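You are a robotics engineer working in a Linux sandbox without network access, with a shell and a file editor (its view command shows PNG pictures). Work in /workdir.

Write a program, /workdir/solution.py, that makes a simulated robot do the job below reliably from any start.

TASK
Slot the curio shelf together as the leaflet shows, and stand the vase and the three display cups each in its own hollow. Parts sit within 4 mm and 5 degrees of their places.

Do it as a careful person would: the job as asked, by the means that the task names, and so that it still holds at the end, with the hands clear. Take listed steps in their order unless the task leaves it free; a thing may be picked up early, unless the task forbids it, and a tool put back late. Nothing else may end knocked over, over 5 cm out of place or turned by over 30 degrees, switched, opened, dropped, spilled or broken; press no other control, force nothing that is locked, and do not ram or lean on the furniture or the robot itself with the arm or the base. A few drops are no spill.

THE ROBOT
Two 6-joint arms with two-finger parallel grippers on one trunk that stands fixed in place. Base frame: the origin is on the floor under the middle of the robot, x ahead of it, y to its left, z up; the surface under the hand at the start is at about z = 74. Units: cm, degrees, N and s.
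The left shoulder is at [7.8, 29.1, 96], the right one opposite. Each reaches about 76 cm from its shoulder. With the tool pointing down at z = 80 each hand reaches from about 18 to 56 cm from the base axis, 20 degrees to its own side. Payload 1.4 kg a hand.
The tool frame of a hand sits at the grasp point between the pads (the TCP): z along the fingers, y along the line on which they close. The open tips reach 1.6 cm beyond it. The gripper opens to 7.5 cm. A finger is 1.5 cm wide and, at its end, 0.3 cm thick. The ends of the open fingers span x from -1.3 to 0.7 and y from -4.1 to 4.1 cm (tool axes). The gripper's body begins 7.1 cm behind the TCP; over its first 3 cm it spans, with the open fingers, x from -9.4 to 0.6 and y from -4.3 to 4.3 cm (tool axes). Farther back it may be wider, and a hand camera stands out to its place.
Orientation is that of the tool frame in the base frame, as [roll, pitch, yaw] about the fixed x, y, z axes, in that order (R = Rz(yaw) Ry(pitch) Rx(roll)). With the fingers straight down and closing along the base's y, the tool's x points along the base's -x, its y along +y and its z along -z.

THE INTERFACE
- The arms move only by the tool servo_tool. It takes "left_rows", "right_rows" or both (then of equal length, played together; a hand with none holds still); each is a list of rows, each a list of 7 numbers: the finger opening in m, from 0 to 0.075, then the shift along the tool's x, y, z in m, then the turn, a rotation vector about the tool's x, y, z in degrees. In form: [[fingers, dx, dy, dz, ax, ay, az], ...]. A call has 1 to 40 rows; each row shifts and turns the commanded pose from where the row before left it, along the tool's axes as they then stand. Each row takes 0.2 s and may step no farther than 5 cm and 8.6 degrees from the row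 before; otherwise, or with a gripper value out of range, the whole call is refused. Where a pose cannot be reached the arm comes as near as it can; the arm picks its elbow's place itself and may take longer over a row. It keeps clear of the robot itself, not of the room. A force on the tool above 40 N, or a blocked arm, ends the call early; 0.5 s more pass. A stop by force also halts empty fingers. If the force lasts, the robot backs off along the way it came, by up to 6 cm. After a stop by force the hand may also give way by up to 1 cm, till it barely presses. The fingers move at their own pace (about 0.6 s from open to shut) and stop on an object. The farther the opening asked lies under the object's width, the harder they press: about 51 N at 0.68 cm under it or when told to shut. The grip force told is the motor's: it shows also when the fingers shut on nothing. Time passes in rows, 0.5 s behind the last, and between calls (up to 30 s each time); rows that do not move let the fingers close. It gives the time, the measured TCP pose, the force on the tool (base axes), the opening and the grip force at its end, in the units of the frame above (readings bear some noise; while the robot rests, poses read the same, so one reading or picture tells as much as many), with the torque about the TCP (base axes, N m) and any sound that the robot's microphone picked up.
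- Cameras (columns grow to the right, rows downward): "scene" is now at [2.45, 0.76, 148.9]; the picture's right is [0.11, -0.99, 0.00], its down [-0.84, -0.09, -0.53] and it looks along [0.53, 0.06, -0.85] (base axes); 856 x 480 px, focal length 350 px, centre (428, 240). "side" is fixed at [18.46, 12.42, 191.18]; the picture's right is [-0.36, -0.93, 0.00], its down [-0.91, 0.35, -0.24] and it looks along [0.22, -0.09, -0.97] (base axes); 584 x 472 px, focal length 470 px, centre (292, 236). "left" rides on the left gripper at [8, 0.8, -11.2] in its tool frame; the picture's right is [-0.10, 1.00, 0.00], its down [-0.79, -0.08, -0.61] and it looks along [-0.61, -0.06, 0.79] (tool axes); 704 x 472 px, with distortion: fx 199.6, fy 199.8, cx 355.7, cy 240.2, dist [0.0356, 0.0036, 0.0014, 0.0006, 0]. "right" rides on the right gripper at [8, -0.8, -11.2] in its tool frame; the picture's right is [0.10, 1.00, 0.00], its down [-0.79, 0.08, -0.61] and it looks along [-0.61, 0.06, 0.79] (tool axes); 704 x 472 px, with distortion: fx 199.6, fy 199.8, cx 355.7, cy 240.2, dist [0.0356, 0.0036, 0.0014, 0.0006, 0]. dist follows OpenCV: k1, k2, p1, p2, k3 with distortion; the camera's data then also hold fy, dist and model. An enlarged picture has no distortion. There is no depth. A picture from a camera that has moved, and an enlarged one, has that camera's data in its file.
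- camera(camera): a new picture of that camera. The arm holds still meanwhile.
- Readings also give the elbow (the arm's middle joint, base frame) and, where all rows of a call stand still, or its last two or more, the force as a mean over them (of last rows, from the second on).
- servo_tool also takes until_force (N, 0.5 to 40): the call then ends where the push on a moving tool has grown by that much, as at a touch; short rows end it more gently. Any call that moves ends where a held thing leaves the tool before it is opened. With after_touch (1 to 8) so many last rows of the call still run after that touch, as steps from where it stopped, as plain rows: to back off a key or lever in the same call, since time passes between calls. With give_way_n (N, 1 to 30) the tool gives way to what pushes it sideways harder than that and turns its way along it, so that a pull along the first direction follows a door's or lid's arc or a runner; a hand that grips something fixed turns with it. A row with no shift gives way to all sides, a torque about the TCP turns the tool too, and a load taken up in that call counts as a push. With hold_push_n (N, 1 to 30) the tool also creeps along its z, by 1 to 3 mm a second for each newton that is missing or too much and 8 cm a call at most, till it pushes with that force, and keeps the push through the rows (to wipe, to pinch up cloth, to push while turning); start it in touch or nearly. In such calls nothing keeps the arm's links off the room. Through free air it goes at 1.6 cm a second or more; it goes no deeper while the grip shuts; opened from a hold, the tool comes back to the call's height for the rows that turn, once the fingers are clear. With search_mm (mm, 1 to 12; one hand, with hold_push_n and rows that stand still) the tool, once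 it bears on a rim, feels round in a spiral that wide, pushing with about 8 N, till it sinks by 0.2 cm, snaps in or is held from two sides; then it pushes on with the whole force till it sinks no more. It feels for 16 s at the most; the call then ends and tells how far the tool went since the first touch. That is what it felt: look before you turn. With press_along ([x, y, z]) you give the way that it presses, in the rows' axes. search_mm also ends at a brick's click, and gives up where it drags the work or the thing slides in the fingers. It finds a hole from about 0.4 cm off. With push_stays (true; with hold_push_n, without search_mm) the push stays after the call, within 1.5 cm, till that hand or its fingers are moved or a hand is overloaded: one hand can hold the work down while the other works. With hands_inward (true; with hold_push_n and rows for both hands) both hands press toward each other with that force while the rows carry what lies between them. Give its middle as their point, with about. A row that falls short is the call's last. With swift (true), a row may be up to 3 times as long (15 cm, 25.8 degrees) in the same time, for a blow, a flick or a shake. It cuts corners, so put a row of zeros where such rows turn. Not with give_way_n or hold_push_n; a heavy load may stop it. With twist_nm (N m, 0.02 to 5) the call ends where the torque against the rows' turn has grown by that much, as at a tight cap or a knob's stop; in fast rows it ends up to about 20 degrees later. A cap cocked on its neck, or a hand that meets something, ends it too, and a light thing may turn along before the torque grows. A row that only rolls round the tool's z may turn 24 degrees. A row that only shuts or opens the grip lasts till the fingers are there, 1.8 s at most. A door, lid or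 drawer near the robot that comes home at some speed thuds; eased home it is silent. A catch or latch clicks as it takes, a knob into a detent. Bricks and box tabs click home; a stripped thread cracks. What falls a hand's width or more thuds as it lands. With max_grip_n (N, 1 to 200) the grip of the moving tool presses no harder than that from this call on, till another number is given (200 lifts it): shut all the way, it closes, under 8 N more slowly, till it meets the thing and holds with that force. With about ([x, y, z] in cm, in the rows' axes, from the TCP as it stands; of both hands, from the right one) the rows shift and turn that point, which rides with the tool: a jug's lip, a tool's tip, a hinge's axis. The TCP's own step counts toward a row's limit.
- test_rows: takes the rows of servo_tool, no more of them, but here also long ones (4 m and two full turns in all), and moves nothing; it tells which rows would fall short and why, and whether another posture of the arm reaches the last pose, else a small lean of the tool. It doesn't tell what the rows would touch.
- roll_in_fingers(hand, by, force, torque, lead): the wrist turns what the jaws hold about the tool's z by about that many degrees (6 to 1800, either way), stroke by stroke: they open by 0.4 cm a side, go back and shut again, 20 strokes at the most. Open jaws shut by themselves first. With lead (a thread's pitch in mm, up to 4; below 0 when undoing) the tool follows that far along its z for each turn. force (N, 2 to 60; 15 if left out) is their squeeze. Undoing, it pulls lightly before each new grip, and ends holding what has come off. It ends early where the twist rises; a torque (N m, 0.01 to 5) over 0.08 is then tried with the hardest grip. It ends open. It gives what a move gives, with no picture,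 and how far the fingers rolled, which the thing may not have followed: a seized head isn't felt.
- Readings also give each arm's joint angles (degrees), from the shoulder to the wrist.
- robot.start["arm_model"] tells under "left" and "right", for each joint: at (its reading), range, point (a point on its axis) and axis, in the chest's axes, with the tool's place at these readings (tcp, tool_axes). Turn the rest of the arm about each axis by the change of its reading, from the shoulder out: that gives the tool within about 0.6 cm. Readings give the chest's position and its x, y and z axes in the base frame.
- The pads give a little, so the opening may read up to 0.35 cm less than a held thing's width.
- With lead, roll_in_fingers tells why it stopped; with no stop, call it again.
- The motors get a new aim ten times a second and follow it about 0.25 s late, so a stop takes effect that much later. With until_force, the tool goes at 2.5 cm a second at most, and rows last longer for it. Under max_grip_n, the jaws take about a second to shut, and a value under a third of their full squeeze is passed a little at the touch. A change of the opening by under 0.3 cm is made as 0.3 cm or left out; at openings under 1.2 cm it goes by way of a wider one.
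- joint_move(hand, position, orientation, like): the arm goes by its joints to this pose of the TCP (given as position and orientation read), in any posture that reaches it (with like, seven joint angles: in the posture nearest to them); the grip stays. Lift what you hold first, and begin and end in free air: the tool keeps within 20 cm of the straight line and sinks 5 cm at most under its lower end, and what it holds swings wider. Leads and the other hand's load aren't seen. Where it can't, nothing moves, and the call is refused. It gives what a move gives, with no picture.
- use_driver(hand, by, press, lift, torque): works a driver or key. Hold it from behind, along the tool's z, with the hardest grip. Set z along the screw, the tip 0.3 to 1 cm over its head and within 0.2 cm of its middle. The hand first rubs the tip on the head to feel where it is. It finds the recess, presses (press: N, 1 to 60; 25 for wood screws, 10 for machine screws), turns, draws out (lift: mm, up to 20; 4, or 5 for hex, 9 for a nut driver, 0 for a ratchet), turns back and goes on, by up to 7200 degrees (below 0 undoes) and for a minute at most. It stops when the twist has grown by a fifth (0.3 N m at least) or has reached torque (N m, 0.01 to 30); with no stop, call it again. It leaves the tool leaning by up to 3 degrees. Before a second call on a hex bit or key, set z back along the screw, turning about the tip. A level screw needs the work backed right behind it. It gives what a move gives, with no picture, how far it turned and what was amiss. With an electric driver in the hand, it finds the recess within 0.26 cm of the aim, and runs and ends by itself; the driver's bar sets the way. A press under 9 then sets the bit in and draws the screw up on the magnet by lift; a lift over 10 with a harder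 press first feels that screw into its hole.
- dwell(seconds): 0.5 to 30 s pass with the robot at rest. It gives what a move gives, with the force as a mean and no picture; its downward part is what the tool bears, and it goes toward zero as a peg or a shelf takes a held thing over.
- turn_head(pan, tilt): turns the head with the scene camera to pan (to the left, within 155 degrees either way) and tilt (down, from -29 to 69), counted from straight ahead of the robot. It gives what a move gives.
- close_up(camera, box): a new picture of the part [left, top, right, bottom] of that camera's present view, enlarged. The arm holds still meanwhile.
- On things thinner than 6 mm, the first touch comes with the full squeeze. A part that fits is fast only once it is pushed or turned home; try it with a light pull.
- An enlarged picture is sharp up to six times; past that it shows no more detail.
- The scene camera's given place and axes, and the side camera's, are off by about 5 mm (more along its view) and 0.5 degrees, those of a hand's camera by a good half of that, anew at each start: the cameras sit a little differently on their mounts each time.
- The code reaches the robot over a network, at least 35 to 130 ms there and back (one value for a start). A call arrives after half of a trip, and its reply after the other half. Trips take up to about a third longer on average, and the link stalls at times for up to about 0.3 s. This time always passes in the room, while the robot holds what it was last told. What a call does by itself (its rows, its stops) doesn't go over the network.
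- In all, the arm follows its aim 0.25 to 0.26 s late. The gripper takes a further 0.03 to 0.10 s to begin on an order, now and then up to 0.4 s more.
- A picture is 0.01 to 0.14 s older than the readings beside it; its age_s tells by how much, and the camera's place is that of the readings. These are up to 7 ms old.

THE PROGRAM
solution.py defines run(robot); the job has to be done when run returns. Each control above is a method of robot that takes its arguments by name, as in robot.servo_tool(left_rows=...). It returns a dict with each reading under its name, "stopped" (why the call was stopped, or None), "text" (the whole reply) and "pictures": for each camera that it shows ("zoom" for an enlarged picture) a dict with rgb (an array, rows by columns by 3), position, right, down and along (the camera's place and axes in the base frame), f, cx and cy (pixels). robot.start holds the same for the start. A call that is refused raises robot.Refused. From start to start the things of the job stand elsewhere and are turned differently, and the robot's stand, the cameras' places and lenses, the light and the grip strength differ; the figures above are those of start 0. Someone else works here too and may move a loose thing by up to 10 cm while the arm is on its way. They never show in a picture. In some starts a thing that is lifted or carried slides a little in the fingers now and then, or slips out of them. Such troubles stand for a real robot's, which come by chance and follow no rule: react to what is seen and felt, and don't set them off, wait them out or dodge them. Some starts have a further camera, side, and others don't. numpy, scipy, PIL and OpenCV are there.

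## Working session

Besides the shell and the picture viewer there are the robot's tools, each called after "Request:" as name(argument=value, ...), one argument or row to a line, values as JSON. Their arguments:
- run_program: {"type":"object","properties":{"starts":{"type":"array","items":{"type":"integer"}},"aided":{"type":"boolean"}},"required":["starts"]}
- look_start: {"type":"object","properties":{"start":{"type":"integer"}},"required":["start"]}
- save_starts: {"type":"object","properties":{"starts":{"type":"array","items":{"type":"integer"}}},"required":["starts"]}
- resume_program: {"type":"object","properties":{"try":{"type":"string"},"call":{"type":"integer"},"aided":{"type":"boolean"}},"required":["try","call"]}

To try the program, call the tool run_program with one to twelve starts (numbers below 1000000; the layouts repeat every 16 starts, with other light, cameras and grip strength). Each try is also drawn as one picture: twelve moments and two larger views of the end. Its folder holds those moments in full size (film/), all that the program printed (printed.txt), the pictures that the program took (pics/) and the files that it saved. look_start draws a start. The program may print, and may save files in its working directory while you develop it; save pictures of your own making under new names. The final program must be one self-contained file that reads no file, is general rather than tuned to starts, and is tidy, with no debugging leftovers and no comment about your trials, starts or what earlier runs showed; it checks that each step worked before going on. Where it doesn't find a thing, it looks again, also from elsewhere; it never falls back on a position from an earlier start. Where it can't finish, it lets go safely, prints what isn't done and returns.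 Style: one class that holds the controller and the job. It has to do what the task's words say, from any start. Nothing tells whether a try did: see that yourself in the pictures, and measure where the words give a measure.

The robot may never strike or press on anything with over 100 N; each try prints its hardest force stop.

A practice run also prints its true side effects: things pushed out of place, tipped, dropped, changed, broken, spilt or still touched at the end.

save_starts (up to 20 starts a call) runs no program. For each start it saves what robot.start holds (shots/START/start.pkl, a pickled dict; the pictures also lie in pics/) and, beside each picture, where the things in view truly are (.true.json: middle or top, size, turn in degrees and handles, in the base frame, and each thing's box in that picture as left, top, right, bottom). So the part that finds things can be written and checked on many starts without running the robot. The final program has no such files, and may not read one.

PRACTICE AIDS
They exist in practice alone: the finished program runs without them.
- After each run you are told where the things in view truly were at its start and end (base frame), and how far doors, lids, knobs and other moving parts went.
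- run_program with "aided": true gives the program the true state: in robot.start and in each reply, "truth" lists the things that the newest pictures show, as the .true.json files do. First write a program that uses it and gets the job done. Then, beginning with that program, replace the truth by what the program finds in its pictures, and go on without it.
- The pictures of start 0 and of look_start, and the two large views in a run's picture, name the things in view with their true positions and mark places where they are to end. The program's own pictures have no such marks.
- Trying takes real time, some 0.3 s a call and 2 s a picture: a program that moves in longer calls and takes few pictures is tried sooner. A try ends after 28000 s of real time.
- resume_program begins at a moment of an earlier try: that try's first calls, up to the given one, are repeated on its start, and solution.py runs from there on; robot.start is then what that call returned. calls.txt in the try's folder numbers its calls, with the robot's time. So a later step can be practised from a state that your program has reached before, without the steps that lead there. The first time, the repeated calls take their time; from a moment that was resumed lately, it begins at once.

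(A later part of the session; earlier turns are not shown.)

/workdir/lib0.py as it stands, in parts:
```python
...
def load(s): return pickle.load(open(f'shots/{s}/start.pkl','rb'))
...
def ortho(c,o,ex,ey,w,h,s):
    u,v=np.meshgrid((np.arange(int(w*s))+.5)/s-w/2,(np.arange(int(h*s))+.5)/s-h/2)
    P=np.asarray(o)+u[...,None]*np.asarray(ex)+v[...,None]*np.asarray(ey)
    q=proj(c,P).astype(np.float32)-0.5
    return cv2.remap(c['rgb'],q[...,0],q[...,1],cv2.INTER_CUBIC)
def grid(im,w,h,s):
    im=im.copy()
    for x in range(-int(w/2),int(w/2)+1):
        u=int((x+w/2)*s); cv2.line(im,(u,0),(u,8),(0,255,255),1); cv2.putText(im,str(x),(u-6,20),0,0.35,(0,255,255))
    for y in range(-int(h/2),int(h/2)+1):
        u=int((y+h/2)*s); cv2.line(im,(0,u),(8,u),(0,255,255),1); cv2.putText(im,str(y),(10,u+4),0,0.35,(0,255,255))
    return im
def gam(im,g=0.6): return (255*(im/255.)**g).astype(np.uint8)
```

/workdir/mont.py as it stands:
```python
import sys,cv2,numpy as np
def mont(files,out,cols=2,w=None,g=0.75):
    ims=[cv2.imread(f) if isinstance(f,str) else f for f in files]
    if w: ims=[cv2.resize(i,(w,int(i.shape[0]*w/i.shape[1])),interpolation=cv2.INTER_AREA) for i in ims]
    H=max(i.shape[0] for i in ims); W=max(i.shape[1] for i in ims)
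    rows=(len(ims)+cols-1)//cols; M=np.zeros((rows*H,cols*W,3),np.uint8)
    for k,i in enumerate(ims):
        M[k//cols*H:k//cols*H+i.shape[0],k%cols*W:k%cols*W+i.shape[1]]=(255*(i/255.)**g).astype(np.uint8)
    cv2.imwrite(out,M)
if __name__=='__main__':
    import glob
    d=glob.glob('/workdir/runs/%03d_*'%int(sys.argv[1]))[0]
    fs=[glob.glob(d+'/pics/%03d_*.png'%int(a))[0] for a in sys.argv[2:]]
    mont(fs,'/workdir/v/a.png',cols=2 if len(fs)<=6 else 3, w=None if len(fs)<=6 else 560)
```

Request:
run_program(
  starts=[16,17,18,19,20,21,22,23],
  aided=true,
)

```text
start 16: the program ran to its end; ended at 8 s after 9 calls; force stops 0; side effects: none; picture: runs/010_start16/film.png
truly, at the start (base frame, cm): shelf plinth middle [55.1, 16.6, 75.3], turned -93.0 degrees; short upright middle [44.3, -11.9, 79.0], turned -84.0 degrees; short upright middle [44.9, -17.8, 79.0], turned -84.0 degrees; short upright middle [45.5, -23.8, 79.0], turned -84.0 degrees; short upright middle [53.9, -10.9, 79.0], turned -84.0 degrees; short upright middle [54.5, -16.9, 79.0], turned -84.0 degrees; tall upright middle [55.1, -22.8, 82.6], turned -84.0 degrees; medium shelf board middle [31.5, 29.3, 74.6], turned -85.0 degrees; display cup middle [50.7, 42.1, 75.5], turned 132.0 degrees; long shelf board middle [41.9, 14.9, 74.6], turned -97.0 degrees; display cup middle [66.2, 53.4, 75.5], turned 97.0 degrees; short shelf board middle [32.9, -7.0, 74.6], turned -66.0 degrees; display cup middle [40.0, 46.5, 75.5], turned 42.0 degrees; bud vase middle [64.1, 42.1, 78.8], turned 5.0 degrees; notched bearer middle [46.5, -47.2, 75.0], turned 0.0 degrees; drip pan middle [46.5, -36.5, 75.1], turned 0.0 degrees
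truly, at the end (base frame, cm): shelf plinth middle [55.1, 16.6, 75.3], turned -93.0 degrees; short upright middle [44.3, -11.9, 79.0], turned -84.0 degrees; short upright middle [44.9, -17.8, 79.0], turned -84.0 degrees; short upright middle [45.5, -23.8, 79.0], turned -84.0 degrees; short upright middle [53.9, -10.9, 79.0], turned -84.0 degrees; short upright middle [54.5, -16.9, 79.0], turned -84.0 degrees; tall upright middle [55.1, -22.8, 82.6], turned -84.0 degrees; medium shelf board middle [31.5, 29.3, 74.6], turned -85.0 degrees; display cup middle [50.7, 42.1, 75.5], turned 132.0 degrees; long shelf board middle [41.9, 14.9, 74.6], turned -97.0 degrees; display cup middle [66.2, 53.4, 75.5], turned 97.0 degrees; short shelf board middle [32.9, -7.0, 74.6], turned -66.0 degrees; display cup middle [40.0, 46.5, 75.5], turned 42.0 degrees; bud vase middle [64.1, 42.1, 78.8], turned 5.0 degrees; notched bearer middle [46.5, -47.2, 75.0], turned 0.0 degrees; notched bearer middle [46.5, -51.5, 75.0], turned 0.0 degrees
['stopped', 'text', '1.06 times; it has an f, cx and cy of its own', 'truth', 'pictures']
1.06 times; it has an f, cx and cy of its own

start 17: the program ran to its end; ended at 8 s after 9 calls; force stops 0; side effects: none; picture: runs/010_start17/film.png
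truly, at the start (base frame, cm): shelf plinth middle [56.6, 3.7, 75.3], turned -99.0 degrees; short upright middle [35.7, -18.7, 79.0], turned -91.0 degrees; short upright middle [35.6, -24.7, 79.0], turned -91.0 degrees; short upright middle [35.6, -30.7, 79.0], turned -91.0 degrees; short upright middle [45.3, -18.8, 79.0], turned -91.0 degrees; short upright middle [45.2, -24.8, 79.0], turned -91.0 degrees; tall upright middle [45.2, -30.8, 82.6], turned -91.0 degrees; medium shelf board middle [31.1, 14.6, 74.6], turned -93.0 degrees; display cup middle [31.3, 37.8, 75.5], turned 71.0 degrees; long shelf board middle [40.7, 6.9, 74.6], turned -92.0 degrees; display cup middle [41.1, 35.1, 75.5], turned 78.0 degrees; short shelf board middle [32.5, -6.6, 74.6], turned -89.0 degrees; display cup middle [59.4, 34.4, 75.5], turned -121.0 degrees; bud vase middle [49.6, 30.0, 78.8], turned 106.0 degrees; drip pan middle [46.5, -46.5, 75.1], turned 0.0 degrees; notched bearer middle [46.5, -57.2, 75.0], turned 0.0 degrees
truly, at the end (base frame, cm): shelf plinth middle [56.6, 3.7, 75.3], turned -99.0 degrees; short upright middle [35.7, -18.7, 79.0], turned -91.0 degrees; short upright middle [35.6, -24.7, 79.0], turned -91.0 degrees; short upright middle [35.6, -30.7, 79.0], turned -91.0 degrees; short upright middle [45.3, -18.8, 79.0], turned -91.0 degrees; short upright middle [45.2, -24.8, 79.0], turned -91.0 degrees; tall upright middle [45.2, -30.8, 82.6], turned -91.0 degrees; medium shelf board middle [31.1, 14.6, 74.6], turned -93.0 degrees; display cup middle [31.3, 37.8, 75.5], turned 71.0 degrees; long shelf board middle [40.7, 6.9, 74.6], turned -92.0 degrees; display cup middle [41.1, 35.1, 75.5], turned 78.0 degrees; short shelf board middle [32.5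, -6.6, 74.6], turned -89.0 degrees; display cup middle [59.4, 34.4, 75.5], turned -121.0 degrees; bud vase middle [49.6, 30.0, 78.8], turned 106.0 degrees; drip pan middle [46.5, -46.5, 75.1], turned 0.0 degrees; notched bearer middle [46.5, -57.2, 75.0], turned 0.0 degrees
['stopped', 'text', '1.06 times; it has an f, cx and cy of its own', 'truth', 'pictures']
1.06 times; it has an f, cx and cy of its own

start 18: the program ran to its end; ended at 8 s after 9 calls; force stops 0; side effects: none; picture: runs/010_start18/film.png
truly, at the start (base frame, cm): shelf plinth middle [56.1, 6.8, 75.3], turned -81.0 degrees; short upright middle [41.9, -15.8, 79.0], turned -91.0 degrees; short upright middle [41.8, -21.8, 79.0], turned -91.0 degrees; short upright middle [41.6, -27.8, 79.0], turned -91.0 degrees; short upright middle [51.5, -16.0, 79.0], turned -91.0 degrees; short upright middle [51.4, -22.0, 79.0], turned -91.0 degrees; tall upright middle [51.2, -28.0, 82.6], turned -91.0 degrees; medium shelf board middle [29.2, 16.7, 74.6], turned -89.0 degrees; display cup middle [36.3, 38.1, 75.5], turned -69.0 degrees; long shelf board middle [41.6, 12.4, 74.6], turned -85.0 degrees; display cup middle [69.0, 32.7, 75.5], turned 167.0 degrees; short shelf board middle [31.2, -10.5, 74.6], turned -102.0 degrees; display cup middle [65.3, 43.3, 75.5], turned -31.0 degrees; bud vase middle [46.7, 33.2, 78.8], turned 48.0 degrees; drip pan middle [46.5, -41.5, 75.1], turned 0.0 degrees; notched bearer middle [46.5, -52.2, 75.0], turned 0.0 degrees
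truly, at the end (base frame, cm): shelf plinth middle [56.1, 6.8, 75.3], turned -81.0 degrees; short upright middle [41.9, -15.8, 79.0], turned -91.0 degrees; short upright middle [41.8, -21.8, 79.0], turned -91.0 degrees; short upright middle [41.6, -27.8, 79.0], turned -91.0 degrees; short upright middle [51.5, -16.0, 79.0], turned -91.0 degrees; short upright middle [51.4, -22.0, 79.0], turned -91.0 degrees; tall upright middle [51.2, -28.0, 82.6], turned -91.0 degrees; medium shelf board middle [29.2, 16.7, 74.6], turned -89.0 degrees; display cup middle [36.3, 38.1, 75.5], turned -69.0 degrees; long shelf board middle [41.6, 12.4, 74.6], turned -85.0 degrees; display cup middle [69.0, 32.7, 75.5], turned 167.0 degrees; short shelf board middle [31.2, -10.5, 74.6], turned -102.0 degrees; display cup middle [65.3, 43.3, 75.5], turned -31.0 degrees; bud vase middle [46.7, 33.2, 78.8], turned 48.0 degrees; drip pan middle [46.5, -41.5, 75.1], turned 0.0 degrees; notched bearer middle [46.5, -52.2, 75.0], turned 0.0 degrees
['stopped', 'text', '1.06 times; it has an f, cx and cy of its own', 'truth', 'pictures']
1.06 times; it has an f, cx and cy of its own

start 19: the program ran to its end; ended at 9 s after 9 calls; force stops 0; side effects: none; picture: runs/010_start19/film.png
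truly, at the start (base frame, cm): shelf plinth middle [52.2, 2.6, 75.3], turned -88.0 degrees; short upright middle [41.3, -19.8, 79.0], turned -100.0 degrees; short upright middle [40.3, -25.7, 79.0], turned -100.0 degrees; short upright middle [39.3, -31.6, 79.0], turned -100.0 degrees; short upright middle [50.8, -21.4, 79.0], turned -100.0 degrees; short upright middle [49.8, -27.3, 79.0], turned -100.0 degrees; tall upright middle [48.8, -33.2, 82.6], turned -100.0 degrees; medium shelf board middle [25.7, 19.0, 74.6], turned -98.0 degrees; display cup middle [53.7, 26.5, 75.5], turned -76.0 degrees; long shelf board middle [36.3, 5.8, 74.6], turned -100.0 degrees; display cup middle [50.9, 42.6, 75.5], turned 112.0 degrees; short shelf board middle [24.9, -7.8, 74.6], turned -96.0 degrees; display cup middle [30.4, 34.4, 75.5], turned 47.0 degrees; bud vase middle [70.8, 38.8, 78.8], turned 83.0 degrees; slotted block middle [45.0, -26.5, 75.0], turned -100.0 degrees; drip pan middle [41.5, -46.5, 75.1], turned 0.0 degrees
truly, at the end (base frame, cm): shelf plinth middle [52.2, 2.6, 75.3], turned -88.0 degrees; short upright middle [41.3, -19.8, 79.0], turned -100.0 degrees; short upright middle [40.3, -25.7, 79.0], turned -100.0 degrees; short upright middle [39.3, -31.6, 79.0], turned -100.0 degrees; short upright middle [50.8, -21.4, 79.0], turned -100.0 degrees; short upright middle [49.8, -27.3, 79.0], turned -100.0 degrees; tall upright middle [48.8, -33.2, 82.6], turned -100.0 degrees; medium shelf board middle [25.7, 19.0, 74.6], turned -98.0 degrees; display cup middle [53.7, 26.5, 75.5], turned -76.0 degrees; long shelf board middle [36.3, 5.8, 74.6], turned -100.0 degrees; display cup middle [50.9, 42.6, 75.5], turned 112.0 degrees; short shelf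 board middle [24.9, -7.8, 74.6], turned -96.0 degrees; display cup middle [30.4, 34.4, 75.5], turned 47.0 degrees; bud vase middle [70.8, 38.8, 78.8], turned 83.0 degrees; drip pan middle [41.5, -46.5, 75.1], turned 0.0 degrees; notched bearer middle [41.5, -57.2, 75.0], turned 0.0 degrees
['stopped', 'text', '1.06 times; it has an f, cx and cy of its own', 'truth', 'pictures']
1.06 times; it has an f, cx and cy of its own

start 20: the program ran to its end; ended at 8 s after 9 calls; force stops 0; side effects: none; picture: runs/010_start20/film.png
truly, at the start (base frame, cm): shelf plinth middle [60.1, 18.4, 75.3], turned 92.0 degrees; short upright middle [43.8, -10.4, 79.0], turned -83.0 degrees; short upright middle [44.5, -16.4, 79.0], turned -83.0 degrees; short upright middle [45.1, -22.3, 79.0], turned -83.0 degrees; short upright middle [53.3, -9.3, 79.0], turned -83.0 degrees; short upright middle [54.0, -15.3, 79.0], turned -83.0 degrees; tall upright middle [54.7, -21.3, 82.6], turned -83.0 degrees; medium shelf board middle [38.5, 28.9, 74.6], turned -91.0 degrees; display cup middle [35.3, 46.6, 75.5], turned 167.0 degrees; long shelf board middle [48.0, 20.8, 74.6], turned -97.0 degrees; display cup middle [53.2, 51.9, 75.5], turned 99.0 degrees; short shelf board middle [42.3, 1.6, 74.6], turned 166.0 degrees; display cup middle [51.5, 43.9, 75.5], turned 75.0 degrees; bud vase middle [81.2, 45.4, 78.8], turned 18.0 degrees; notched bearer middle [51.5, -47.2, 75.0], turned 0.0 degrees; drip pan middle [51.5, -36.5, 75.1], turned 0.0 degrees
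truly, at the end (base frame, cm): shelf plinth middle [60.1, 18.4, 75.3], turned 92.0 degrees; short upright middle [43.8, -10.4, 79.0], turned -83.0 degrees; short upright middle [44.5, -16.4, 79.0], turned -83.0 degrees; short upright middle [45.1, -22.3, 79.0], turned -83.0 degrees; short upright middle [53.3, -9.3, 79.0], turned -83.0 degrees; short upright middle [54.0, -15.3, 79.0], turned -83.0 degrees; tall upright middle [54.7, -21.3, 82.6], turned -83.0 degrees; medium shelf board middle [38.5, 28.9, 74.6], turned -91.0 degrees; display cup middle [35.3, 46.6, 75.5], turned 167.0 degrees; long shelf board middle [48.0, 20.8, 74.6], turned -97.0 degrees; display cup middle [53.2, 51.9, 75.5], turned 99.0 degrees; short shelf board middle [42.3, 1.6, 74.6], turned 166.0 degrees; display cup middle [51.5, 43.9, 75.5], turned 75.0 degrees; bud vase middle [81.2, 45.4, 78.8], turned 18.0 degrees; notched bearer middle [51.5, -47.2, 75.0], turned 0.0 degrees; notched bearer middle [51.5, -51.5, 75.0], turned 0.0 degrees
['stopped', 'text', '1.06 times; it has an f, cx and cy of its own', 'truth', 'pictures']
1.06 times; it has an f, cx and cy of its own

start 21: the program ran to its end; ended at 10 s after 9 calls; force stops 0; side effects: none; picture: runs/010_start21/film.png
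truly, at the start (base frame, cm): shelf plinth middle [56.0, 5.5, 75.3], turned -72.0 degrees; short upright middle [44.0, -17.4, 79.0], turned -107.0 degrees; short upright middle [42.3, -23.2, 79.0], turned -107.0 degrees; short upright middle [40.5, -28.9, 79.0], turned -107.0 degrees; short upright middle [53.2, -20.2, 79.0], turned -107.0 degrees; short upright middle [51.5, -25.9, 79.0], turned -107.0 degrees; tall upright middle [49.7, -31.7, 82.6], turned -107.0 degrees; medium shelf board middle [37.0, 27.0, 74.6], turned 106.0 degrees; display cup middle [63.6, 29.2, 75.5], turned -159.0 degrees; long shelf board middle [40.9, 3.5, 74.6], turned -89.0 degrees; display cup middle [49.0, 29.9, 75.5], turned 29.0 degrees; short shelf board middle [32.1, -2.3, 74.6], turned -91.0 degrees; display cup middle [55.6, 41.0, 75.5], turned -172.0 degrees; bud vase middle [33.5, 41.7, 78.8], turned 50.0 degrees; slotted block middle [46.9, -24.6, 75.0], turned -107.0 degrees; drip pan middle [46.5, -46.5, 75.1], turned 0.0 degrees
truly, at the end (base frame, cm): shelf plinth middle [56.0, 5.5, 75.3], turned -72.0 degrees; short upright middle [44.0, -17.4, 79.0], turned -107.0 degrees; short upright middle [42.3, -23.2, 79.0], turned -107.0 degrees; short upright middle [40.5, -28.9, 79.0], turned -107.0 degrees; short upright middle [53.2, -20.2, 79.0], turned -107.0 degrees; short upright middle [51.5, -25.9, 79.0], turned -107.0 degrees; tall upright middle [49.7, -31.7, 82.6], turned -107.0 degrees; medium shelf board middle [37.0, 27.0, 74.6], turned 106.0 degrees; display cup middle [63.6, 29.2, 75.5], turned -159.0 degrees; long shelf board middle [40.9, 3.5, 74.6], turned -89.0 degrees; display cup middle [49.0, 29.9, 75.5], turned 29.0 degrees; short shelf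 board middle [32.1, -2.3, 74.6], turned -91.0 degrees; display cup middle [55.6, 41.0, 75.5], turned -172.0 degrees; bud vase middle [33.5, 41.7, 78.8], turned 50.0 degrees; drip pan middle [46.5, -46.5, 75.1], turned 0.0 degrees; notched bearer middle [46.5, -57.2, 75.0], turned 0.0 degrees
['stopped', 'text', '1.06 times; it has an f, cx and cy of its own', 'truth', 'pictures']
1.06 times; it has an f, cx and cy of its own

start 22: the program ran to its end; ended at 9 s after 9 calls; force stops 0; side effects: none; picture: runs/010_start22/film.png
truly, at the start (base frame, cm): shelf plinth middle [56.4, 7.8, 75.3], turned -82.0 degrees; short upright middle [44.9, -17.8, 79.0], turned -85.0 degrees; short upright middle [45.4, -23.8, 79.0], turned -85.0 degrees; short upright middle [46.0, -29.8, 79.0], turned -85.0 degrees; short upright middle [54.4, -16.9, 79.0], turned -85.0 degrees; short upright middle [55.0, -22.9, 79.0], turned -85.0 degrees; tall upright middle [55.5, -28.9, 82.6], turned -85.0 degrees; medium shelf board middle [30.0, 24.4, 74.6], turned -86.0 degrees; display cup middle [39.2, 29.3, 75.5], turned 60.0 degrees; long shelf board middle [42.1, 4.8, 74.6], turned -87.0 degrees; display cup middle [43.6, 45.2, 75.5], turned -166.0 degrees; short shelf board middle [30.8, -1.2, 74.6], turned -99.0 degrees; display cup middle [64.6, 38.1, 75.5], turned 144.0 degrees; bud vase middle [72.2, 31.1, 78.8], turned 90.0 degrees; notched bearer middle [46.5, -52.2, 75.0], turned 0.0 degrees; drip pan middle [46.5, -41.5, 75.1], turned 0.0 degrees
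truly, at the end (base frame, cm): shelf plinth middle [56.4, 7.8, 75.3], turned -82.0 degrees; short upright middle [44.9, -17.8, 79.0], turned -85.0 degrees; short upright middle [45.4, -23.8, 79.0], turned -85.0 degrees; short upright middle [46.0, -29.8, 79.0], turned -85.0 degrees; short upright middle [54.4, -16.9, 79.0], turned -85.0 degrees; short upright middle [55.0, -22.9, 79.0], turned -85.0 degrees; tall upright middle [55.5, -28.9, 82.6], turned -85.0 degrees; medium shelf board middle [30.0, 24.4, 74.6], turned -86.0 degrees; display cup middle [39.2, 29.3, 75.5], turned 60.0 degrees; long shelf board middle [42.1, 4.8, 74.6], turned -87.0 degrees; display cup middle [43.6, 45.2, 75.5], turned -166.0 degrees; short shelf board middle [30.8, -1.2, 74.6], turned -99.0 degrees; display cup middle [64.6, 38.1, 75.5], turned 144.0 degrees; bud vase middle [72.2, 31.1, 78.8], turned 90.0 degrees; drip pan middle [46.5, -41.5, 75.1], turned 0.0 degrees; notched bearer middle [46.5, -52.2, 75.0], turned 0.0 degrees
['stopped', 'text', '1.06 times; it has an f, cx and cy of its own', 'truth', 'pictures']
1.06 times; it has an f, cx and cy of its own

start 23: the program ran to its end; ended at 9 s after 9 calls; force stops 0; side effects: none; picture: runs/010_start23/film.png
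truly, at the start (base frame, cm): shelf plinth middle [56.7, -2.1, 75.3], turned -77.0 degrees; short upright middle [43.5, -26.5, 79.0], turned -98.0 degrees; short upright middle [42.7, -32.4, 79.0], turned -98.0 degrees; short upright middle [41.9, -38.3, 79.0], turned -98.0 degrees; short upright middle [53.0, -27.7, 79.0], turned -98.0 degrees; short upright middle [52.2, -33.7, 79.0], turned -98.0 degrees; tall upright middle [51.4, -39.6, 82.6], turned -98.0 degrees; medium shelf board middle [30.8, 9.2, 74.6], turned -93.0 degrees; display cup middle [38.8, 23.6, 75.5], turned -150.0 degrees; long shelf board middle [40.0, 3.7, 74.6], turned -87.0 degrees; display cup middle [32.8, 33.2, 75.5], turned -109.0 degrees; short shelf board middle [29.0, -13.8, 74.6], turned 91.0 degrees; display cup middle [61.1, 27.8, 75.5], turned 41.0 degrees; bud vase middle [48.0, 24.6, 78.8], turned 24.0 degrees; slotted block middle [47.5, -33.0, 75.0], turned -98.0 degrees
truly, at the end (base frame, cm): shelf plinth middle [56.7, -2.1, 75.3], turned -77.0 degrees; short upright middle [43.5, -26.5, 79.0], turned -98.0 degrees; short upright middle [42.7, -32.4, 79.0], turned -98.0 degrees; short upright middle [41.9, -38.3, 79.0], turned -98.0 degrees; short upright middle [53.0, -27.7, 79.0], turned -98.0 degrees; short upright middle [52.2, -33.7, 79.0], turned -98.0 degrees; tall upright middle [51.4, -39.6, 82.6], turned -98.0 degrees; medium shelf board middle [30.8, 9.2, 74.6], turned -93.0 degrees; display cup middle [38.8, 23.6, 75.5], turned -150.0 degrees; long shelf board middle [40.0, 3.7, 74.6], turned -87.0 degrees; display cup middle [32.8, 33.2, 75.5], turned -109.0 degrees; short shelf board middle [29.0, -13.8, 74.6], turned 91.0 degrees; display cup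 middle [61.1, 27.8, 75.5], turned 41.0 degrees; bud vase middle [48.0, 24.6, 78.8], turned 24.0 degrees; drip pan middle [46.5, -51.5, 75.1], turned 0.0 degrees; slotted block middle [47.5, -33.0, 75.0], turned -98.0 degrees
['stopped', 'text', '1.06 times; it has an f, cx and cy of its own', 'truth', 'pictures']
1.06 times; it has an f, cx and cy of its own
```

Request:
run_program(
  starts=[24,25,26,27,28,29,30,31],
  aided=true,
)

```text
start 24: the program ran to its end; ended at 8 s after 9 calls; force stops 0; side effects: none; picture: runs/011_start24/film.png
truly, at the start (base frame, cm): shelf plinth middle [55.1, 14.4, 75.3], turned -99.0 degrees; short upright middle [34.8, -11.9, 79.0], turned -76.0 degrees; short upright middle [36.3, -17.7, 79.0], turned -76.0 degrees; short upright middle [37.8, -23.5, 79.0], turned -76.0 degrees; short upright middle [44.1, -9.5, 79.0], turned -76.0 degrees; short upright middle [45.6, -15.3, 79.0], turned -76.0 degrees; tall upright middle [47.1, -21.1, 82.6], turned -76.0 degrees; medium shelf board middle [32.0, 27.6, 74.6], turned 83.0 degrees; display cup middle [33.7, 51.8, 75.5], turned 29.0 degrees; long shelf board middle [41.3, 21.6, 74.6], turned -92.0 degrees; display cup middle [57.1, 41.8, 75.5], turned 175.0 degrees; short shelf board middle [33.0, 9.0, 74.6], turned -92.0 degrees; display cup middle [60.6, 54.3, 75.5], turned 47.0 degrees; bud vase middle [41.9, 51.0, 78.8], turned -19.0 degrees; notched bearer middle [46.5, -47.2, 75.0], turned 0.0 degrees; drip pan middle [46.5, -36.5, 75.1], turned 0.0 degrees
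truly, at the end (base frame, cm): shelf plinth middle [55.1, 14.4, 75.3], turned -99.0 degrees; short upright middle [34.8, -11.9, 79.0], turned -76.0 degrees; short upright middle [36.3, -17.7, 79.0], turned -76.0 degrees; short upright middle [37.8, -23.5, 79.0], turned -76.0 degrees; short upright middle [44.1, -9.5, 79.0], turned -76.0 degrees; short upright middle [45.6, -15.3, 79.0], turned -76.0 degrees; tall upright middle [47.1, -21.1, 82.6], turned -76.0 degrees; medium shelf board middle [32.0, 27.6, 74.6], turned 83.0 degrees; display cup middle [33.7, 51.8, 75.5], turned 29.0 degrees; long shelf board middle [41.3, 21.6, 74.6], turned -92.0 degrees; display cup middle [57.1, 41.8, 75.5], turned 175.0 degrees; short shelf board middle [33.0, 9.0, 74.6], turned -92.0 degrees; display cup middle [60.6, 54.3, 75.5], turned 47.0 degrees; bud vase middle [41.9, 51.0, 78.8], turned -19.0 degrees; notched bearer middle [46.5, -47.2, 75.0], turned 0.0 degrees; notched bearer middle [46.5, -51.5, 75.0], turned 0.0 degrees
['stopped', 'text', '1.06 times; it has an f, cx and cy of its own', 'truth', 'pictures']
1.06 times; it has an f, cx and cy of its own

start 25: the program ran to its end; ended at 9 s after 9 calls; force stops 0; side effects: none; picture: runs/011_start25/film.png
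truly, at the start (base frame, cm): shelf plinth middle [62.6, 2.3, 75.3], turned -87.0 degrees; short upright middle [38.5, -26.4, 79.0], turned -93.0 degrees; short upright middle [38.1, -32.4, 79.0], turned -93.0 degrees; short upright middle [37.8, -38.4, 79.0], turned -93.0 degrees; short upright middle [48.0, -26.9, 79.0], turned -93.0 degrees; short upright middle [47.7, -32.9, 79.0], turned -93.0 degrees; tall upright middle [47.4, -38.9, 82.6], turned -93.0 degrees; medium shelf board middle [39.6, 10.1, 74.6], turned -90.0 degrees; display cup middle [61.1, 29.0, 75.5], turned -64.0 degrees; long shelf board middle [49.5, -2.4, 74.6], turned -78.0 degrees; display cup middle [69.0, 23.7, 75.5], turned 85.0 degrees; short shelf board middle [37.2, -12.1, 74.6], turned -79.0 degrees; display cup middle [72.2, 32.2, 75.5], turned 121.0 degrees; bud vase middle [45.6, 31.3, 78.8], turned -1.0 degrees; slotted block middle [42.9, -32.7, 75.0], turned -93.0 degrees; drip pan middle [51.5, -51.5, 75.1], turned 0.0 degrees
truly, at the end (base frame, cm): shelf plinth middle [62.6, 2.3, 75.3], turned -87.0 degrees; short upright middle [38.5, -26.4, 79.0], turned -93.0 degrees; short upright middle [38.1, -32.4, 79.0], turned -93.0 degrees; short upright middle [37.8, -38.4, 79.0], turned -93.0 degrees; short upright middle [48.0, -26.9, 79.0], turned -93.0 degrees; short upright middle [47.7, -32.9, 79.0], turned -93.0 degrees; tall upright middle [47.4, -38.9, 82.6], turned -93.0 degrees; medium shelf board middle [39.6, 10.1, 74.6], turned -90.0 degrees; display cup middle [61.1, 29.0, 75.5], turned -64.0 degrees; long shelf board middle [49.5, -2.4, 74.6], turned -78.0 degrees; display cup middle [69.0, 23.7, 75.5], turned 85.0 degrees; short shelf board middle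 [37.2, -12.1, 74.6], turned -79.0 degrees; display cup middle [72.2, 32.2, 75.5], turned 121.0 degrees; bud vase middle [45.6, 31.3, 78.8], turned -1.0 degrees; slotted block middle [42.9, -32.7, 75.0], turned -93.0 degrees; drip pan middle [51.5, -51.5, 75.1], turned 0.0 degrees
['stopped', 'text', '1.06 times; it has an f, cx and cy of its own', 'truth', 'pictures']
1.06 times; it has an f, cx and cy of its own

start 26: the program ran to its end; ended at 9 s after 9 calls; force stops 0; side effects: none; picture: runs/011_start26/film.png
truly, at the start (base frame, cm): shelf plinth middle [55.0, 6.0, 75.3], turned -79.0 degrees; short upright middle [44.8, -20.4, 79.0], turned -78.0 degrees; short upright middle [46.1, -26.3, 79.0], turned -78.0 degrees; short upright middle [47.3, -32.2, 79.0], turned -78.0 degrees; short upright middle [54.2, -18.4, 79.0], turned -78.0 degrees; short upright middle [55.4, -24.3, 79.0], turned -78.0 degrees; tall upright middle [56.7, -30.2, 82.6], turned -78.0 degrees; medium shelf board middle [32.0, 20.5, 74.6], turned -85.0 degrees; display cup middle [41.8, 28.9, 75.5], turned -66.0 degrees; long shelf board middle [40.8, 4.6, 74.6], turned -92.0 degrees; display cup middle [69.9, 27.7, 75.5], turned -15.0 degrees; short shelf board middle [31.7, -13.5, 74.6], turned -89.0 degrees; display cup middle [50.6, 28.9, 75.5], turned -50.0 degrees; bud vase middle [64.8, 40.2, 78.8], turned 72.0 degrees; drip pan middle [46.5, -46.5, 75.1], turned 0.0 degrees; notched bearer middle [46.5, -57.2, 75.0], turned 0.0 degrees
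truly, at the end (base frame, cm): shelf plinth middle [55.0, 6.0, 75.3], turned -79.0 degrees; short upright middle [44.8, -20.4, 79.0], turned -78.0 degrees; short upright middle [46.1, -26.3, 79.0], turned -78.0 degrees; short upright middle [47.3, -32.2, 79.0], turned -78.0 degrees; short upright middle [54.2, -18.4, 79.0], turned -78.0 degrees; short upright middle [55.4, -24.3, 79.0], turned -78.0 degrees; tall upright middle [56.7, -30.2, 82.6], turned -78.0 degrees; medium shelf board middle [32.0, 20.5, 74.6], turned -85.0 degrees; display cup middle [41.8, 28.9, 75.5], turned -66.0 degrees; long shelf board middle [40.8, 4.6, 74.6], turned -92.0 degrees; display cup middle [69.9, 27.7, 75.5], turned -15.0 degrees; short shelf board middle [31.7, -13.5, 74.6], turned -89.0 degrees; display cup middle [50.6, 28.9, 75.5], turned -50.0 degrees; bud vase middle [64.8, 40.2, 78.8], turned 72.0 degrees; drip pan middle [46.5, -46.5, 75.1], turned 0.0 degrees; notched bearer middle [46.5, -57.2, 75.0], turned 0.0 degrees
['stopped', 'text', '1.06 times; it has an f, cx and cy of its own', 'truth', 'pictures']
1.06 times; it has an f, cx and cy of its own

start 27: the program ran to its end; ended at 9 s after 9 calls; force stops 0; side effects: none; picture: runs/011_start27/film.png
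truly, at the start (base frame, cm): shelf plinth middle [53.0, 14.0, 75.3], turned -90.0 degrees; short upright middle [53.1, -11.1, 79.0], turned -94.0 degrees; short upright middle [52.6, -17.1, 79.0], turned -94.0 degrees; short upright middle [52.2, -23.1, 79.0], turned -94.0 degrees; short upright middle [62.7, -11.9, 79.0], turned -94.0 degrees; short upright middle [62.2, -17.8, 79.0], turned -94.0 degrees; tall upright middle [61.8, -23.8, 82.6], turned -94.0 degrees; medium shelf board middle [33.0, 17.1, 74.6], turned -101.0 degrees; display cup middle [42.2, 24.3, 75.5], turned -83.0 degrees; long shelf board middle [64.0, 12.0, 74.6], turned 90.0 degrees; display cup middle [35.7, 51.8, 75.5], turned -35.0 degrees; short shelf board middle [32.8, -5.3, 74.6], turned -76.0 degrees; display cup middle [48.4, 39.4, 75.5], turned 125.0 degrees; bud vase middle [62.4, 43.3, 78.8], turned 124.0 degrees; notched bearer middle [46.5, -47.2, 75.0], turned 0.0 degrees; notched bearer middle [46.5, -51.5, 75.0], turned 0.0 degrees
truly, at the end (base frame, cm): shelf plinth middle [53.0, 14.0, 75.3], turned -90.0 degrees; short upright middle [53.1, -11.1, 79.0], turned -94.0 degrees; short upright middle [52.6, -17.1, 79.0], turned -94.0 degrees; short upright middle [52.2, -23.1, 79.0], turned -94.0 degrees; short upright middle [62.7, -11.9, 79.0], turned -94.0 degrees; short upright middle [62.2, -17.8, 79.0], turned -94.0 degrees; tall upright middle [61.8, -23.8, 82.6], turned -94.0 degrees; medium shelf board middle [33.0, 17.1, 74.6], turned -101.0 degrees; display cup middle [42.2, 24.3, 75.5], turned -83.0 degrees; long shelf board middle [64.0, 12.0, 74.6], turned 90.0 degrees; display cup middle [35.7, 51.8, 75.5], turned -35.0 degrees; short shelf board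 middle [32.8, -5.3, 74.6], turned -76.0 degrees; display cup middle [48.4, 39.4, 75.5], turned 125.0 degrees; bud vase middle [62.4, 43.3, 78.8], turned 124.0 degrees; notched bearer middle [46.5, -47.2, 75.0], turned 0.0 degrees; notched bearer middle [46.5, -51.5, 75.0], turned 0.0 degrees
['stopped', 'text', '1.06 times; it has an f, cx and cy of its own', 'truth', 'pictures']
1.06 times; it has an f, cx and cy of its own

start 28: the program ran to its end; ended at 9 s after 9 calls; force stops 0; side effects: none; picture: runs/011_start28/film.png
truly, at the start (base frame, cm): shelf plinth middle [49.4, 7.3, 75.3], turned 93.0 degrees; short upright middle [39.8, -17.5, 79.0], turned -74.0 degrees; short upright middle [41.4, -23.3, 79.0], turned -74.0 degrees; short upright middle [43.1, -29.0, 79.0], turned -74.0 degrees; short upright middle [49.1, -14.9, 79.0], turned -74.0 degrees; short upright middle [50.7, -20.7, 79.0], turned -74.0 degrees; tall upright middle [52.3, -26.5, 82.6], turned -74.0 degrees; medium shelf board middle [22.3, 10.0, 74.6], turned -106.0 degrees; display cup middle [42.0, 29.8, 75.5], turned -32.0 degrees; long shelf board middle [36.0, 3.5, 74.6], turned -91.0 degrees; display cup middle [29.8, 41.4, 75.5], turned -80.0 degrees; short shelf board middle [20.1, -9.2, 74.6], turned -103.0 degrees; display cup middle [48.2, 44.0, 75.5], turned -143.0 degrees; bud vase middle [51.3, 34.1, 78.8], turned 152.0 degrees; drip pan middle [36.5, -46.5, 75.1], turned 0.0 degrees; notched bearer middle [36.5, -57.2, 75.0], turned 0.0 degrees
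truly, at the end (base frame, cm): shelf plinth middle [49.4, 7.3, 75.3], turned 93.0 degrees; short upright middle [39.8, -17.5, 79.0], turned -74.0 degrees; short upright middle [41.4, -23.3, 79.0], turned -74.0 degrees; short upright middle [43.1, -29.0, 79.0], turned -74.0 degrees; short upright middle [49.1, -14.9, 79.0], turned -74.0 degrees; short upright middle [50.7, -20.7, 79.0], turned -74.0 degrees; tall upright middle [52.3, -26.5, 82.6], turned -74.0 degrees; medium shelf board middle [22.3, 10.0, 74.6], turned -106.0 degrees; display cup middle [42.0, 29.8, 75.5], turned -32.0 degrees; long shelf board middle [36.0, 3.5, 74.6], turned -91.0 degrees; display cup middle [29.8, 41.4, 75.5], turned -80.0 degrees; short shelf board middle [20.1, -9.2, 74.6], turned -103.0 degrees; display cup middle [48.2, 44.0, 75.5], turned -143.0 degrees; bud vase middle [51.3, 34.1, 78.8], turned 152.0 degrees; drip pan middle [36.5, -46.5, 75.1], turned 0.0 degrees; notched bearer middle [36.5, -57.2, 75.0], turned 0.0 degrees
['stopped', 'text', '1.06 times; it has an f, cx and cy of its own', 'truth', 'pictures']
1.06 times; it has an f, cx and cy of its own

start 29: the program ran to its end; ended at 8 s after 9 calls; force stops 0; side effects: none; picture: runs/011_start29/film.png
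truly, at the start (base frame, cm): shelf plinth middle [59.8, 11.2, 75.3], turned -91.0 degrees; short upright middle [42.1, -12.1, 79.0], turned -84.0 degrees; short upright middle [42.7, -18.1, 79.0], turned -84.0 degrees; short upright middle [43.4, -24.0, 79.0], turned -84.0 degrees; short upright middle [51.6, -11.1, 79.0], turned -84.0 degrees; short upright middle [52.3, -17.1, 79.0], turned -84.0 degrees; tall upright middle [52.9, -23.0, 82.6], turned -84.0 degrees; medium shelf board middle [35.8, 25.6, 74.6], turned -94.0 degrees; display cup middle [49.8, 28.2, 75.5], turned -87.0 degrees; long shelf board middle [47.1, 11.4, 74.6], turned -94.0 degrees; display cup middle [63.9, 47.4, 75.5], turned 11.0 degrees; short shelf board middle [37.3, 6.6, 74.6], turned -100.0 degrees; display cup middle [62.9, 36.6, 75.5], turned -169.0 degrees; bud vase middle [48.1, 48.1, 78.8], turned -41.0 degrees; notched bearer middle [51.5, -47.2, 75.0], turned 0.0 degrees; notched bearer middle [51.5, -51.5, 75.0], turned 0.0 degrees
truly, at the end (base frame, cm): shelf plinth middle [59.8, 11.2, 75.3], turned -91.0 degrees; short upright middle [42.1, -12.1, 79.0], turned -84.0 degrees; short upright middle [42.7, -18.1, 79.0], turned -84.0 degrees; short upright middle [43.4, -24.0, 79.0], turned -84.0 degrees; short upright middle [51.6, -11.1, 79.0], turned -84.0 degrees; short upright middle [52.3, -17.1, 79.0], turned -84.0 degrees; tall upright middle [52.9, -23.0, 82.6], turned -84.0 degrees; medium shelf board middle [35.8, 25.6, 74.6], turned -94.0 degrees; display cup middle [49.8, 28.2, 75.5], turned -87.0 degrees; long shelf board middle [47.1, 11.4, 74.6], turned -94.0 degrees; display cup middle [63.9, 47.4, 75.5], turned 11.0 degrees; short shelf board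 middle [37.3, 6.6, 74.6], turned -100.0 degrees; display cup middle [62.9, 36.6, 75.5], turned -169.0 degrees; bud vase middle [48.1, 48.1, 78.8], turned -41.0 degrees; notched bearer middle [51.5, -47.2, 75.0], turned 0.0 degrees; notched bearer middle [51.5, -51.5, 75.0], turned 0.0 degrees
['stopped', 'text', '1.06 times; it has an f, cx and cy of its own', 'truth', 'pictures']
1.06 times; it has an f, cx and cy of its own

start 30: the program ran to its end; ended at 9 s after 9 calls; force stops 0; side effects: none; picture: runs/011_start30/film.png
truly, at the start (base frame, cm): shelf plinth middle [50.2, 11.7, 75.3], turned 104.0 degrees; short upright middle [47.8, -10.8, 79.0], turned -96.0 degrees; short upright middle [47.2, -16.8, 79.0], turned -96.0 degrees; short upright middle [46.6, -22.7, 79.0], turned -96.0 degrees; short upright middle [57.3, -11.7, 79.0], turned -96.0 degrees; short upright middle [56.7, -17.7, 79.0], turned -96.0 degrees; tall upright middle [56.2, -23.7, 82.6], turned -96.0 degrees; medium shelf board middle [26.0, 24.9, 74.6], turned -89.0 degrees; display cup middle [25.9, 54.2, 75.5], turned -167.0 degrees; long shelf board middle [48.5, 38.5, 74.6], turned -162.0 degrees; display cup middle [40.3, 50.7, 75.5], turned 106.0 degrees; short shelf board middle [32.7, -1.0, 74.6], turned 57.0 degrees; display cup middle [56.3, 52.3, 75.5], turned 93.0 degrees; bud vase middle [31.0, 40.8, 78.8], turned 22.0 degrees; notched bearer middle [41.5, -47.2, 75.0], turned 0.0 degrees; drip pan middle [41.5, -36.5, 75.1], turned 0.0 degrees
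truly, at the end (base frame, cm): shelf plinth middle [50.2, 11.7, 75.3], turned 104.0 degrees; short upright middle [47.8, -10.8, 79.0], turned -96.0 degrees; short upright middle [47.2, -16.8, 79.0], turned -96.0 degrees; short upright middle [46.6, -22.7, 79.0], turned -96.0 degrees; short upright middle [57.3, -11.7, 79.0], turned -96.0 degrees; short upright middle [56.7, -17.7, 79.0], turned -96.0 degrees; tall upright middle [56.2, -23.7, 82.6], turned -96.0 degrees; medium shelf board middle [26.0, 24.9, 74.6], turned -89.0 degrees; display cup middle [25.9, 54.2, 75.5], turned -167.0 degrees; long shelf board middle [48.5, 38.5, 74.6], turned -162.0 degrees; display cup middle [40.3, 50.7, 75.5], turned 106.0 degrees; short shelf board middle [32.7, -1.0, 74.6], turned 57.0 degrees; display cup middle [56.3, 52.3, 75.5], turned 93.0 degrees; bud vase middle [31.0, 40.8, 78.8], turned 22.0 degrees; notched bearer middle [41.5, -47.2, 75.0], turned 0.0 degrees; drip pan middle [41.5, -36.5, 75.1], turned 0.0 degrees
['stopped', 'text', '1.06 times; it has an f, cx and cy of its own', 'truth', 'pictures']
1.06 times; it has an f, cx and cy of its own

start 31: the program ran to its end; ended at 9 s after 9 calls; force stops 0; side effects: none; picture: runs/011_start31/film.png
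truly, at the start (base frame, cm): shelf plinth middle [51.5, 7.6, 75.3], turned -79.0 degrees; short upright middle [43.7, -14.4, 79.0], turned -91.0 degrees; short upright middle [43.5, -20.4, 79.0], turned -91.0 degrees; short upright middle [43.4, -26.4, 79.0], turned -91.0 degrees; short upright middle [53.3, -14.6, 79.0], turned -91.0 degrees; short upright middle [53.1, -20.6, 79.0], turned -91.0 degrees; tall upright middle [53.0, -26.6, 82.6], turned -91.0 degrees; medium shelf board middle [33.4, 31.8, 74.6], turned 177.0 degrees; display cup middle [57.5, 30.3, 75.5], turned 22.0 degrees; long shelf board middle [36.5, 2.8, 74.6], turned -86.0 degrees; display cup middle [40.9, 46.3, 75.5], turned -6.0 degrees; short shelf board middle [28.2, -15.7, 74.6], turned 89.0 degrees; display cup middle [28.3, 43.0, 75.5], turned -160.0 degrees; bud vase middle [54.9, 40.4, 78.8], turned 80.0 degrees; drip pan middle [41.5, -41.5, 75.1], turned 0.0 degrees; notched bearer middle [41.5, -52.2, 75.0], turned 0.0 degrees
truly, at the end (base frame, cm): shelf plinth middle [51.5, 7.6, 75.3], turned -79.0 degrees; short upright middle [43.7, -14.4, 79.0], turned -91.0 degrees; short upright middle [43.5, -20.4, 79.0], turned -91.0 degrees; short upright middle [43.4, -26.4, 79.0], turned -91.0 degrees; short upright middle [53.3, -14.6, 79.0], turned -91.0 degrees; short upright middle [53.1, -20.6, 79.0], turned -91.0 degrees; tall upright middle [53.0, -26.6, 82.6], turned -91.0 degrees; medium shelf board middle [33.4, 31.8, 74.6], turned 177.0 degrees; display cup middle [57.5, 30.3, 75.5], turned 22.0 degrees; long shelf board middle [36.5, 2.8, 74.6], turned -86.0 degrees; display cup middle [40.9, 46.3, 75.5], turned -6.0 degrees; short shelf board middle [28.2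, -15.7, 74.6], turned 89.0 degrees; display cup middle [28.3, 43.0, 75.5], turned -160.0 degrees; bud vase middle [54.9, 40.4, 78.8], turned 80.0 degrees; drip pan middle [41.5, -41.5, 75.1], turned 0.0 degrees; notched bearer middle [41.5, -52.2, 75.0], turned 0.0 degrees
['stopped', 'text', '1.06 times; it has an f, cx and cy of its own', 'truth', 'pictures']
1.06 times; it has an f, cx and cy of its own
```

```bash
cd /workdir
python3 - <<'EOF'
import pickle,glob,numpy as np,cv2
from mont import mont
ims=[]
for s in range(16,32):
    L=pickle.load(open(glob.glob(f'runs/01[01]_start{s}/log.pkl')[0],'rb'))
    t=[l['pic']['rgb'] for l in L[1:]]
    if s in(16,29): print([(l['pic']['f'],l['pic']['cx'],l['pic']['cy'],l['pic']['rgb'].shape) for l in L])
    t=[k[:480,:856] if k.shape[0]>=480 else cv2.resize(k,(856,480)) for k in t]
    im=np.hstack([np.vstack(t[:2]),np.vstack(t[2:])]); ims.append(im[:,:,::-1]); cv2.imwrite(f'v/pan{s}.png',im[:,:,::-1])
mont(ims,'v/a.png',cols=4,w=500,g=1)
EOF
```

```text
[(307.1, 428.0, 240.0, (480, 856, 3)), (1049.7, 890.2, 480.0, (480, 856, 3)), (1049.7, 890.2, 0.0, (480, 856, 3)), (1049.7, 34.2, 480.0, (480, 856, 3)), (1049.7, 34.2, 0.0, (480, 856, 3))]
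[(322.1, 428.0, 240.0, (480, 856, 3)), (1049.8, 888.6, 479.9, (480, 856, 3)), (1049.8, 888.6, 0.1, (480, 856, 3)), (1049.8, 32.6, 479.9, (480, 856, 3)), (1049.8, 32.6, 0.1, (480, 856, 3))]
```

View /workdir/v/a.png

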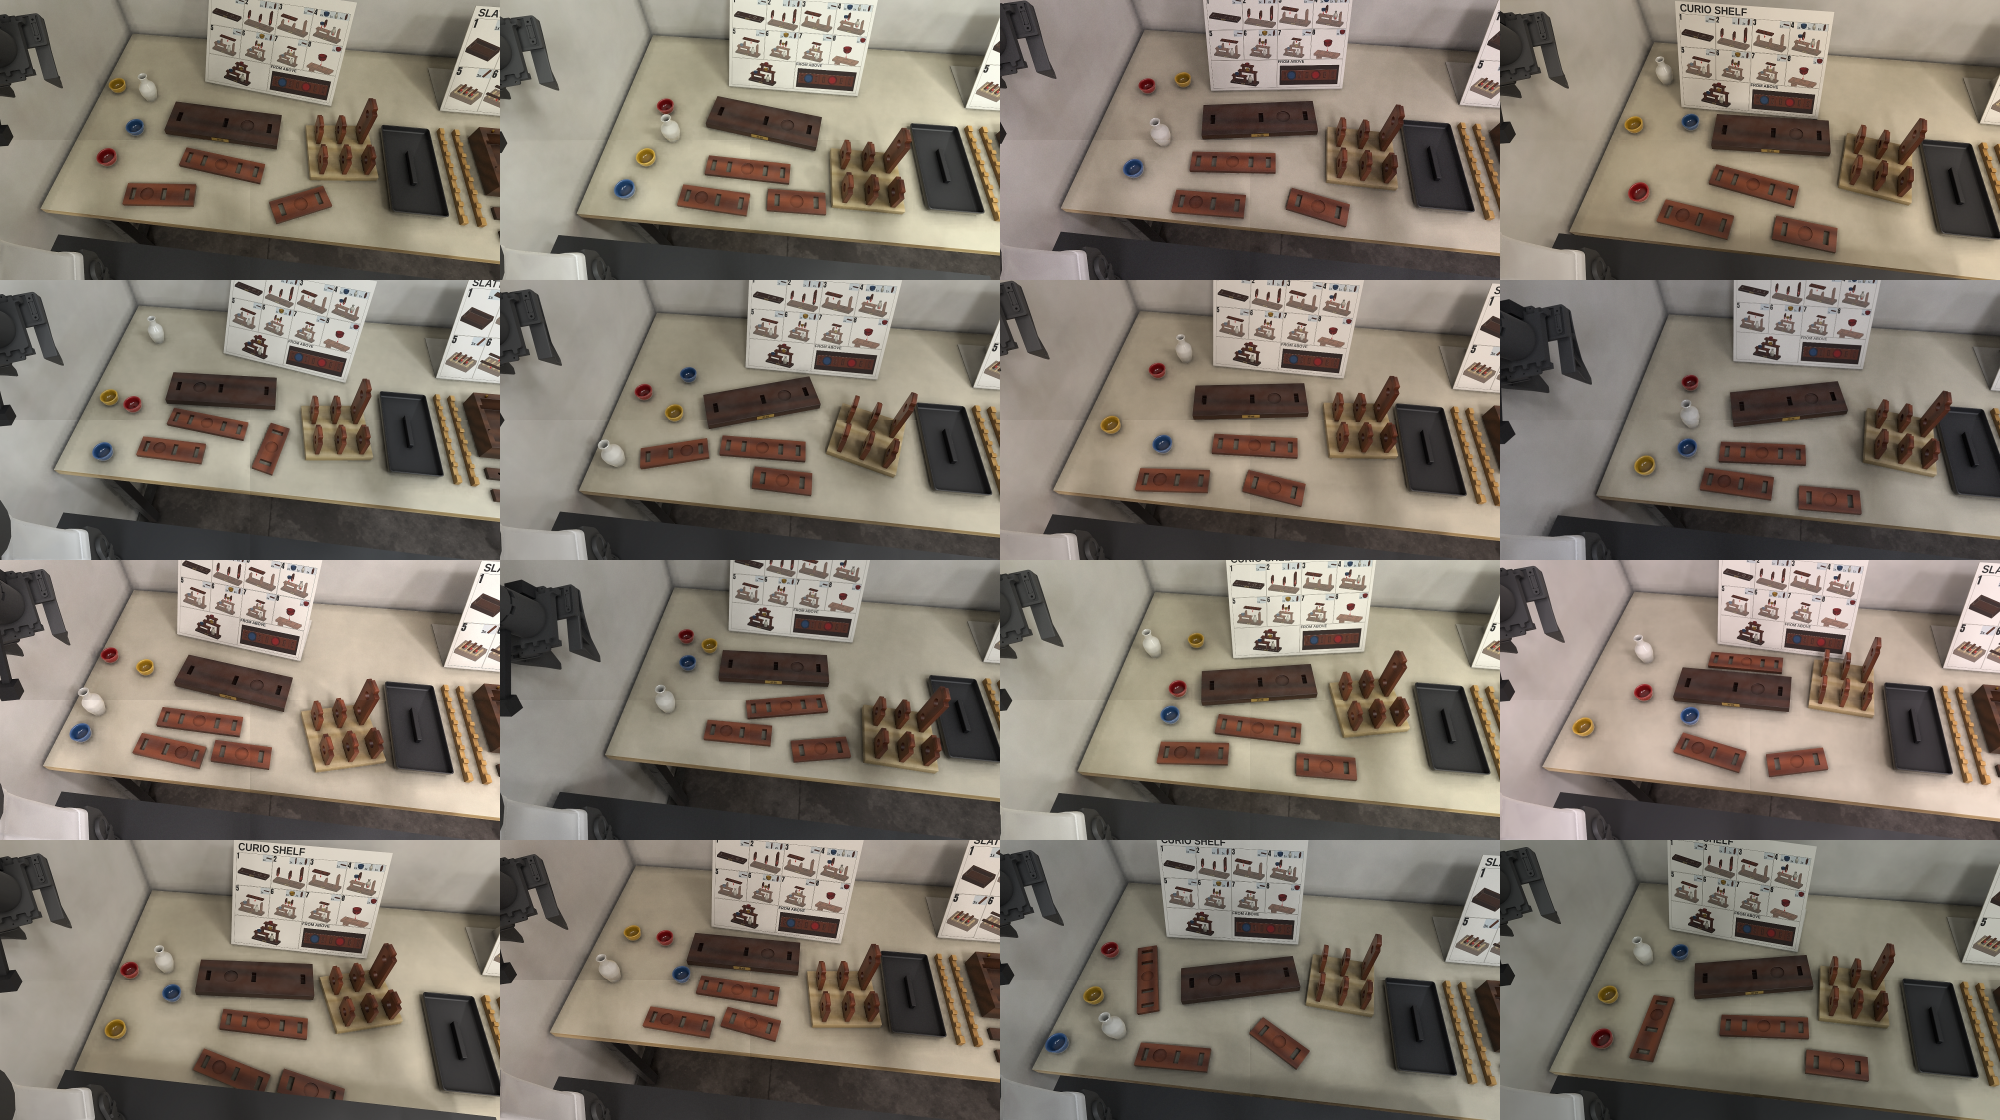

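```bash
cd /workdir && python3 - <<'EOF'
import pickle,glob,numpy as np,cv2
from lib0 import *; from mont import mont; from kin import *
np.set_printoptions(precision=2,suppress=True,linewidth=170)
for s in (16,23,25):
    L=pickle.load(open(glob.glob(f'runs/01[01]_start{s}/log.pkl')[0],'rb'))
    r=L[0]['read']; print(s,r['left_position'],r['left_joint angles'],r['left_wrist_force'])
L=pickle.load(open(glob.glob(f'runs/01[01]_start23/log.pkl')[0],'rb'))
ims=[gam(L[0]['pic']['rgb'],.6)[:,:,::-1]]
for s in (7,9):
    d=load(s); print(d['pictures'].keys(), d['left_position'])
    ims.append(gam(d['pictures']['left']['rgb'],.6)[:,:,::-1])
p=L[0]['pic']; ims.append(grid(gam(ortho(p,[50,30,74],np.array([0,-1,0.]),np.array([-1,0,0.]),120,96,5),.6),0,0,5)[:,:,::-1])
mont(ims,'v/a.png',g=1)
EOF
```

```text
16 [35.36, 43.65, 109.5] [-24.6, -7.2, 0.0, 89.0, 62.9, 90.8, 0.4] [0.1, -0.8, -3.3]
23 [32.63, 37.01, 108.96] [-20.6, -9.9, 0.0, 89.9, 73.1, 80.2, -0.4] [-7.4, -24.0, -7.9]
25 [33.31, 36.82, 108.15] [-20.1, -8.0, 0.0, 90.0, 72.6, 79.4, -1.2] [-4.9, -22.8, -11.9]
dict_keys(['scene', 'right', 'left', 'side']) [32.06, 8.54, 96.6]
dict_keys(['scene', 'right', 'left', 'side']) [26.74, 4.77, 99.71]
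```

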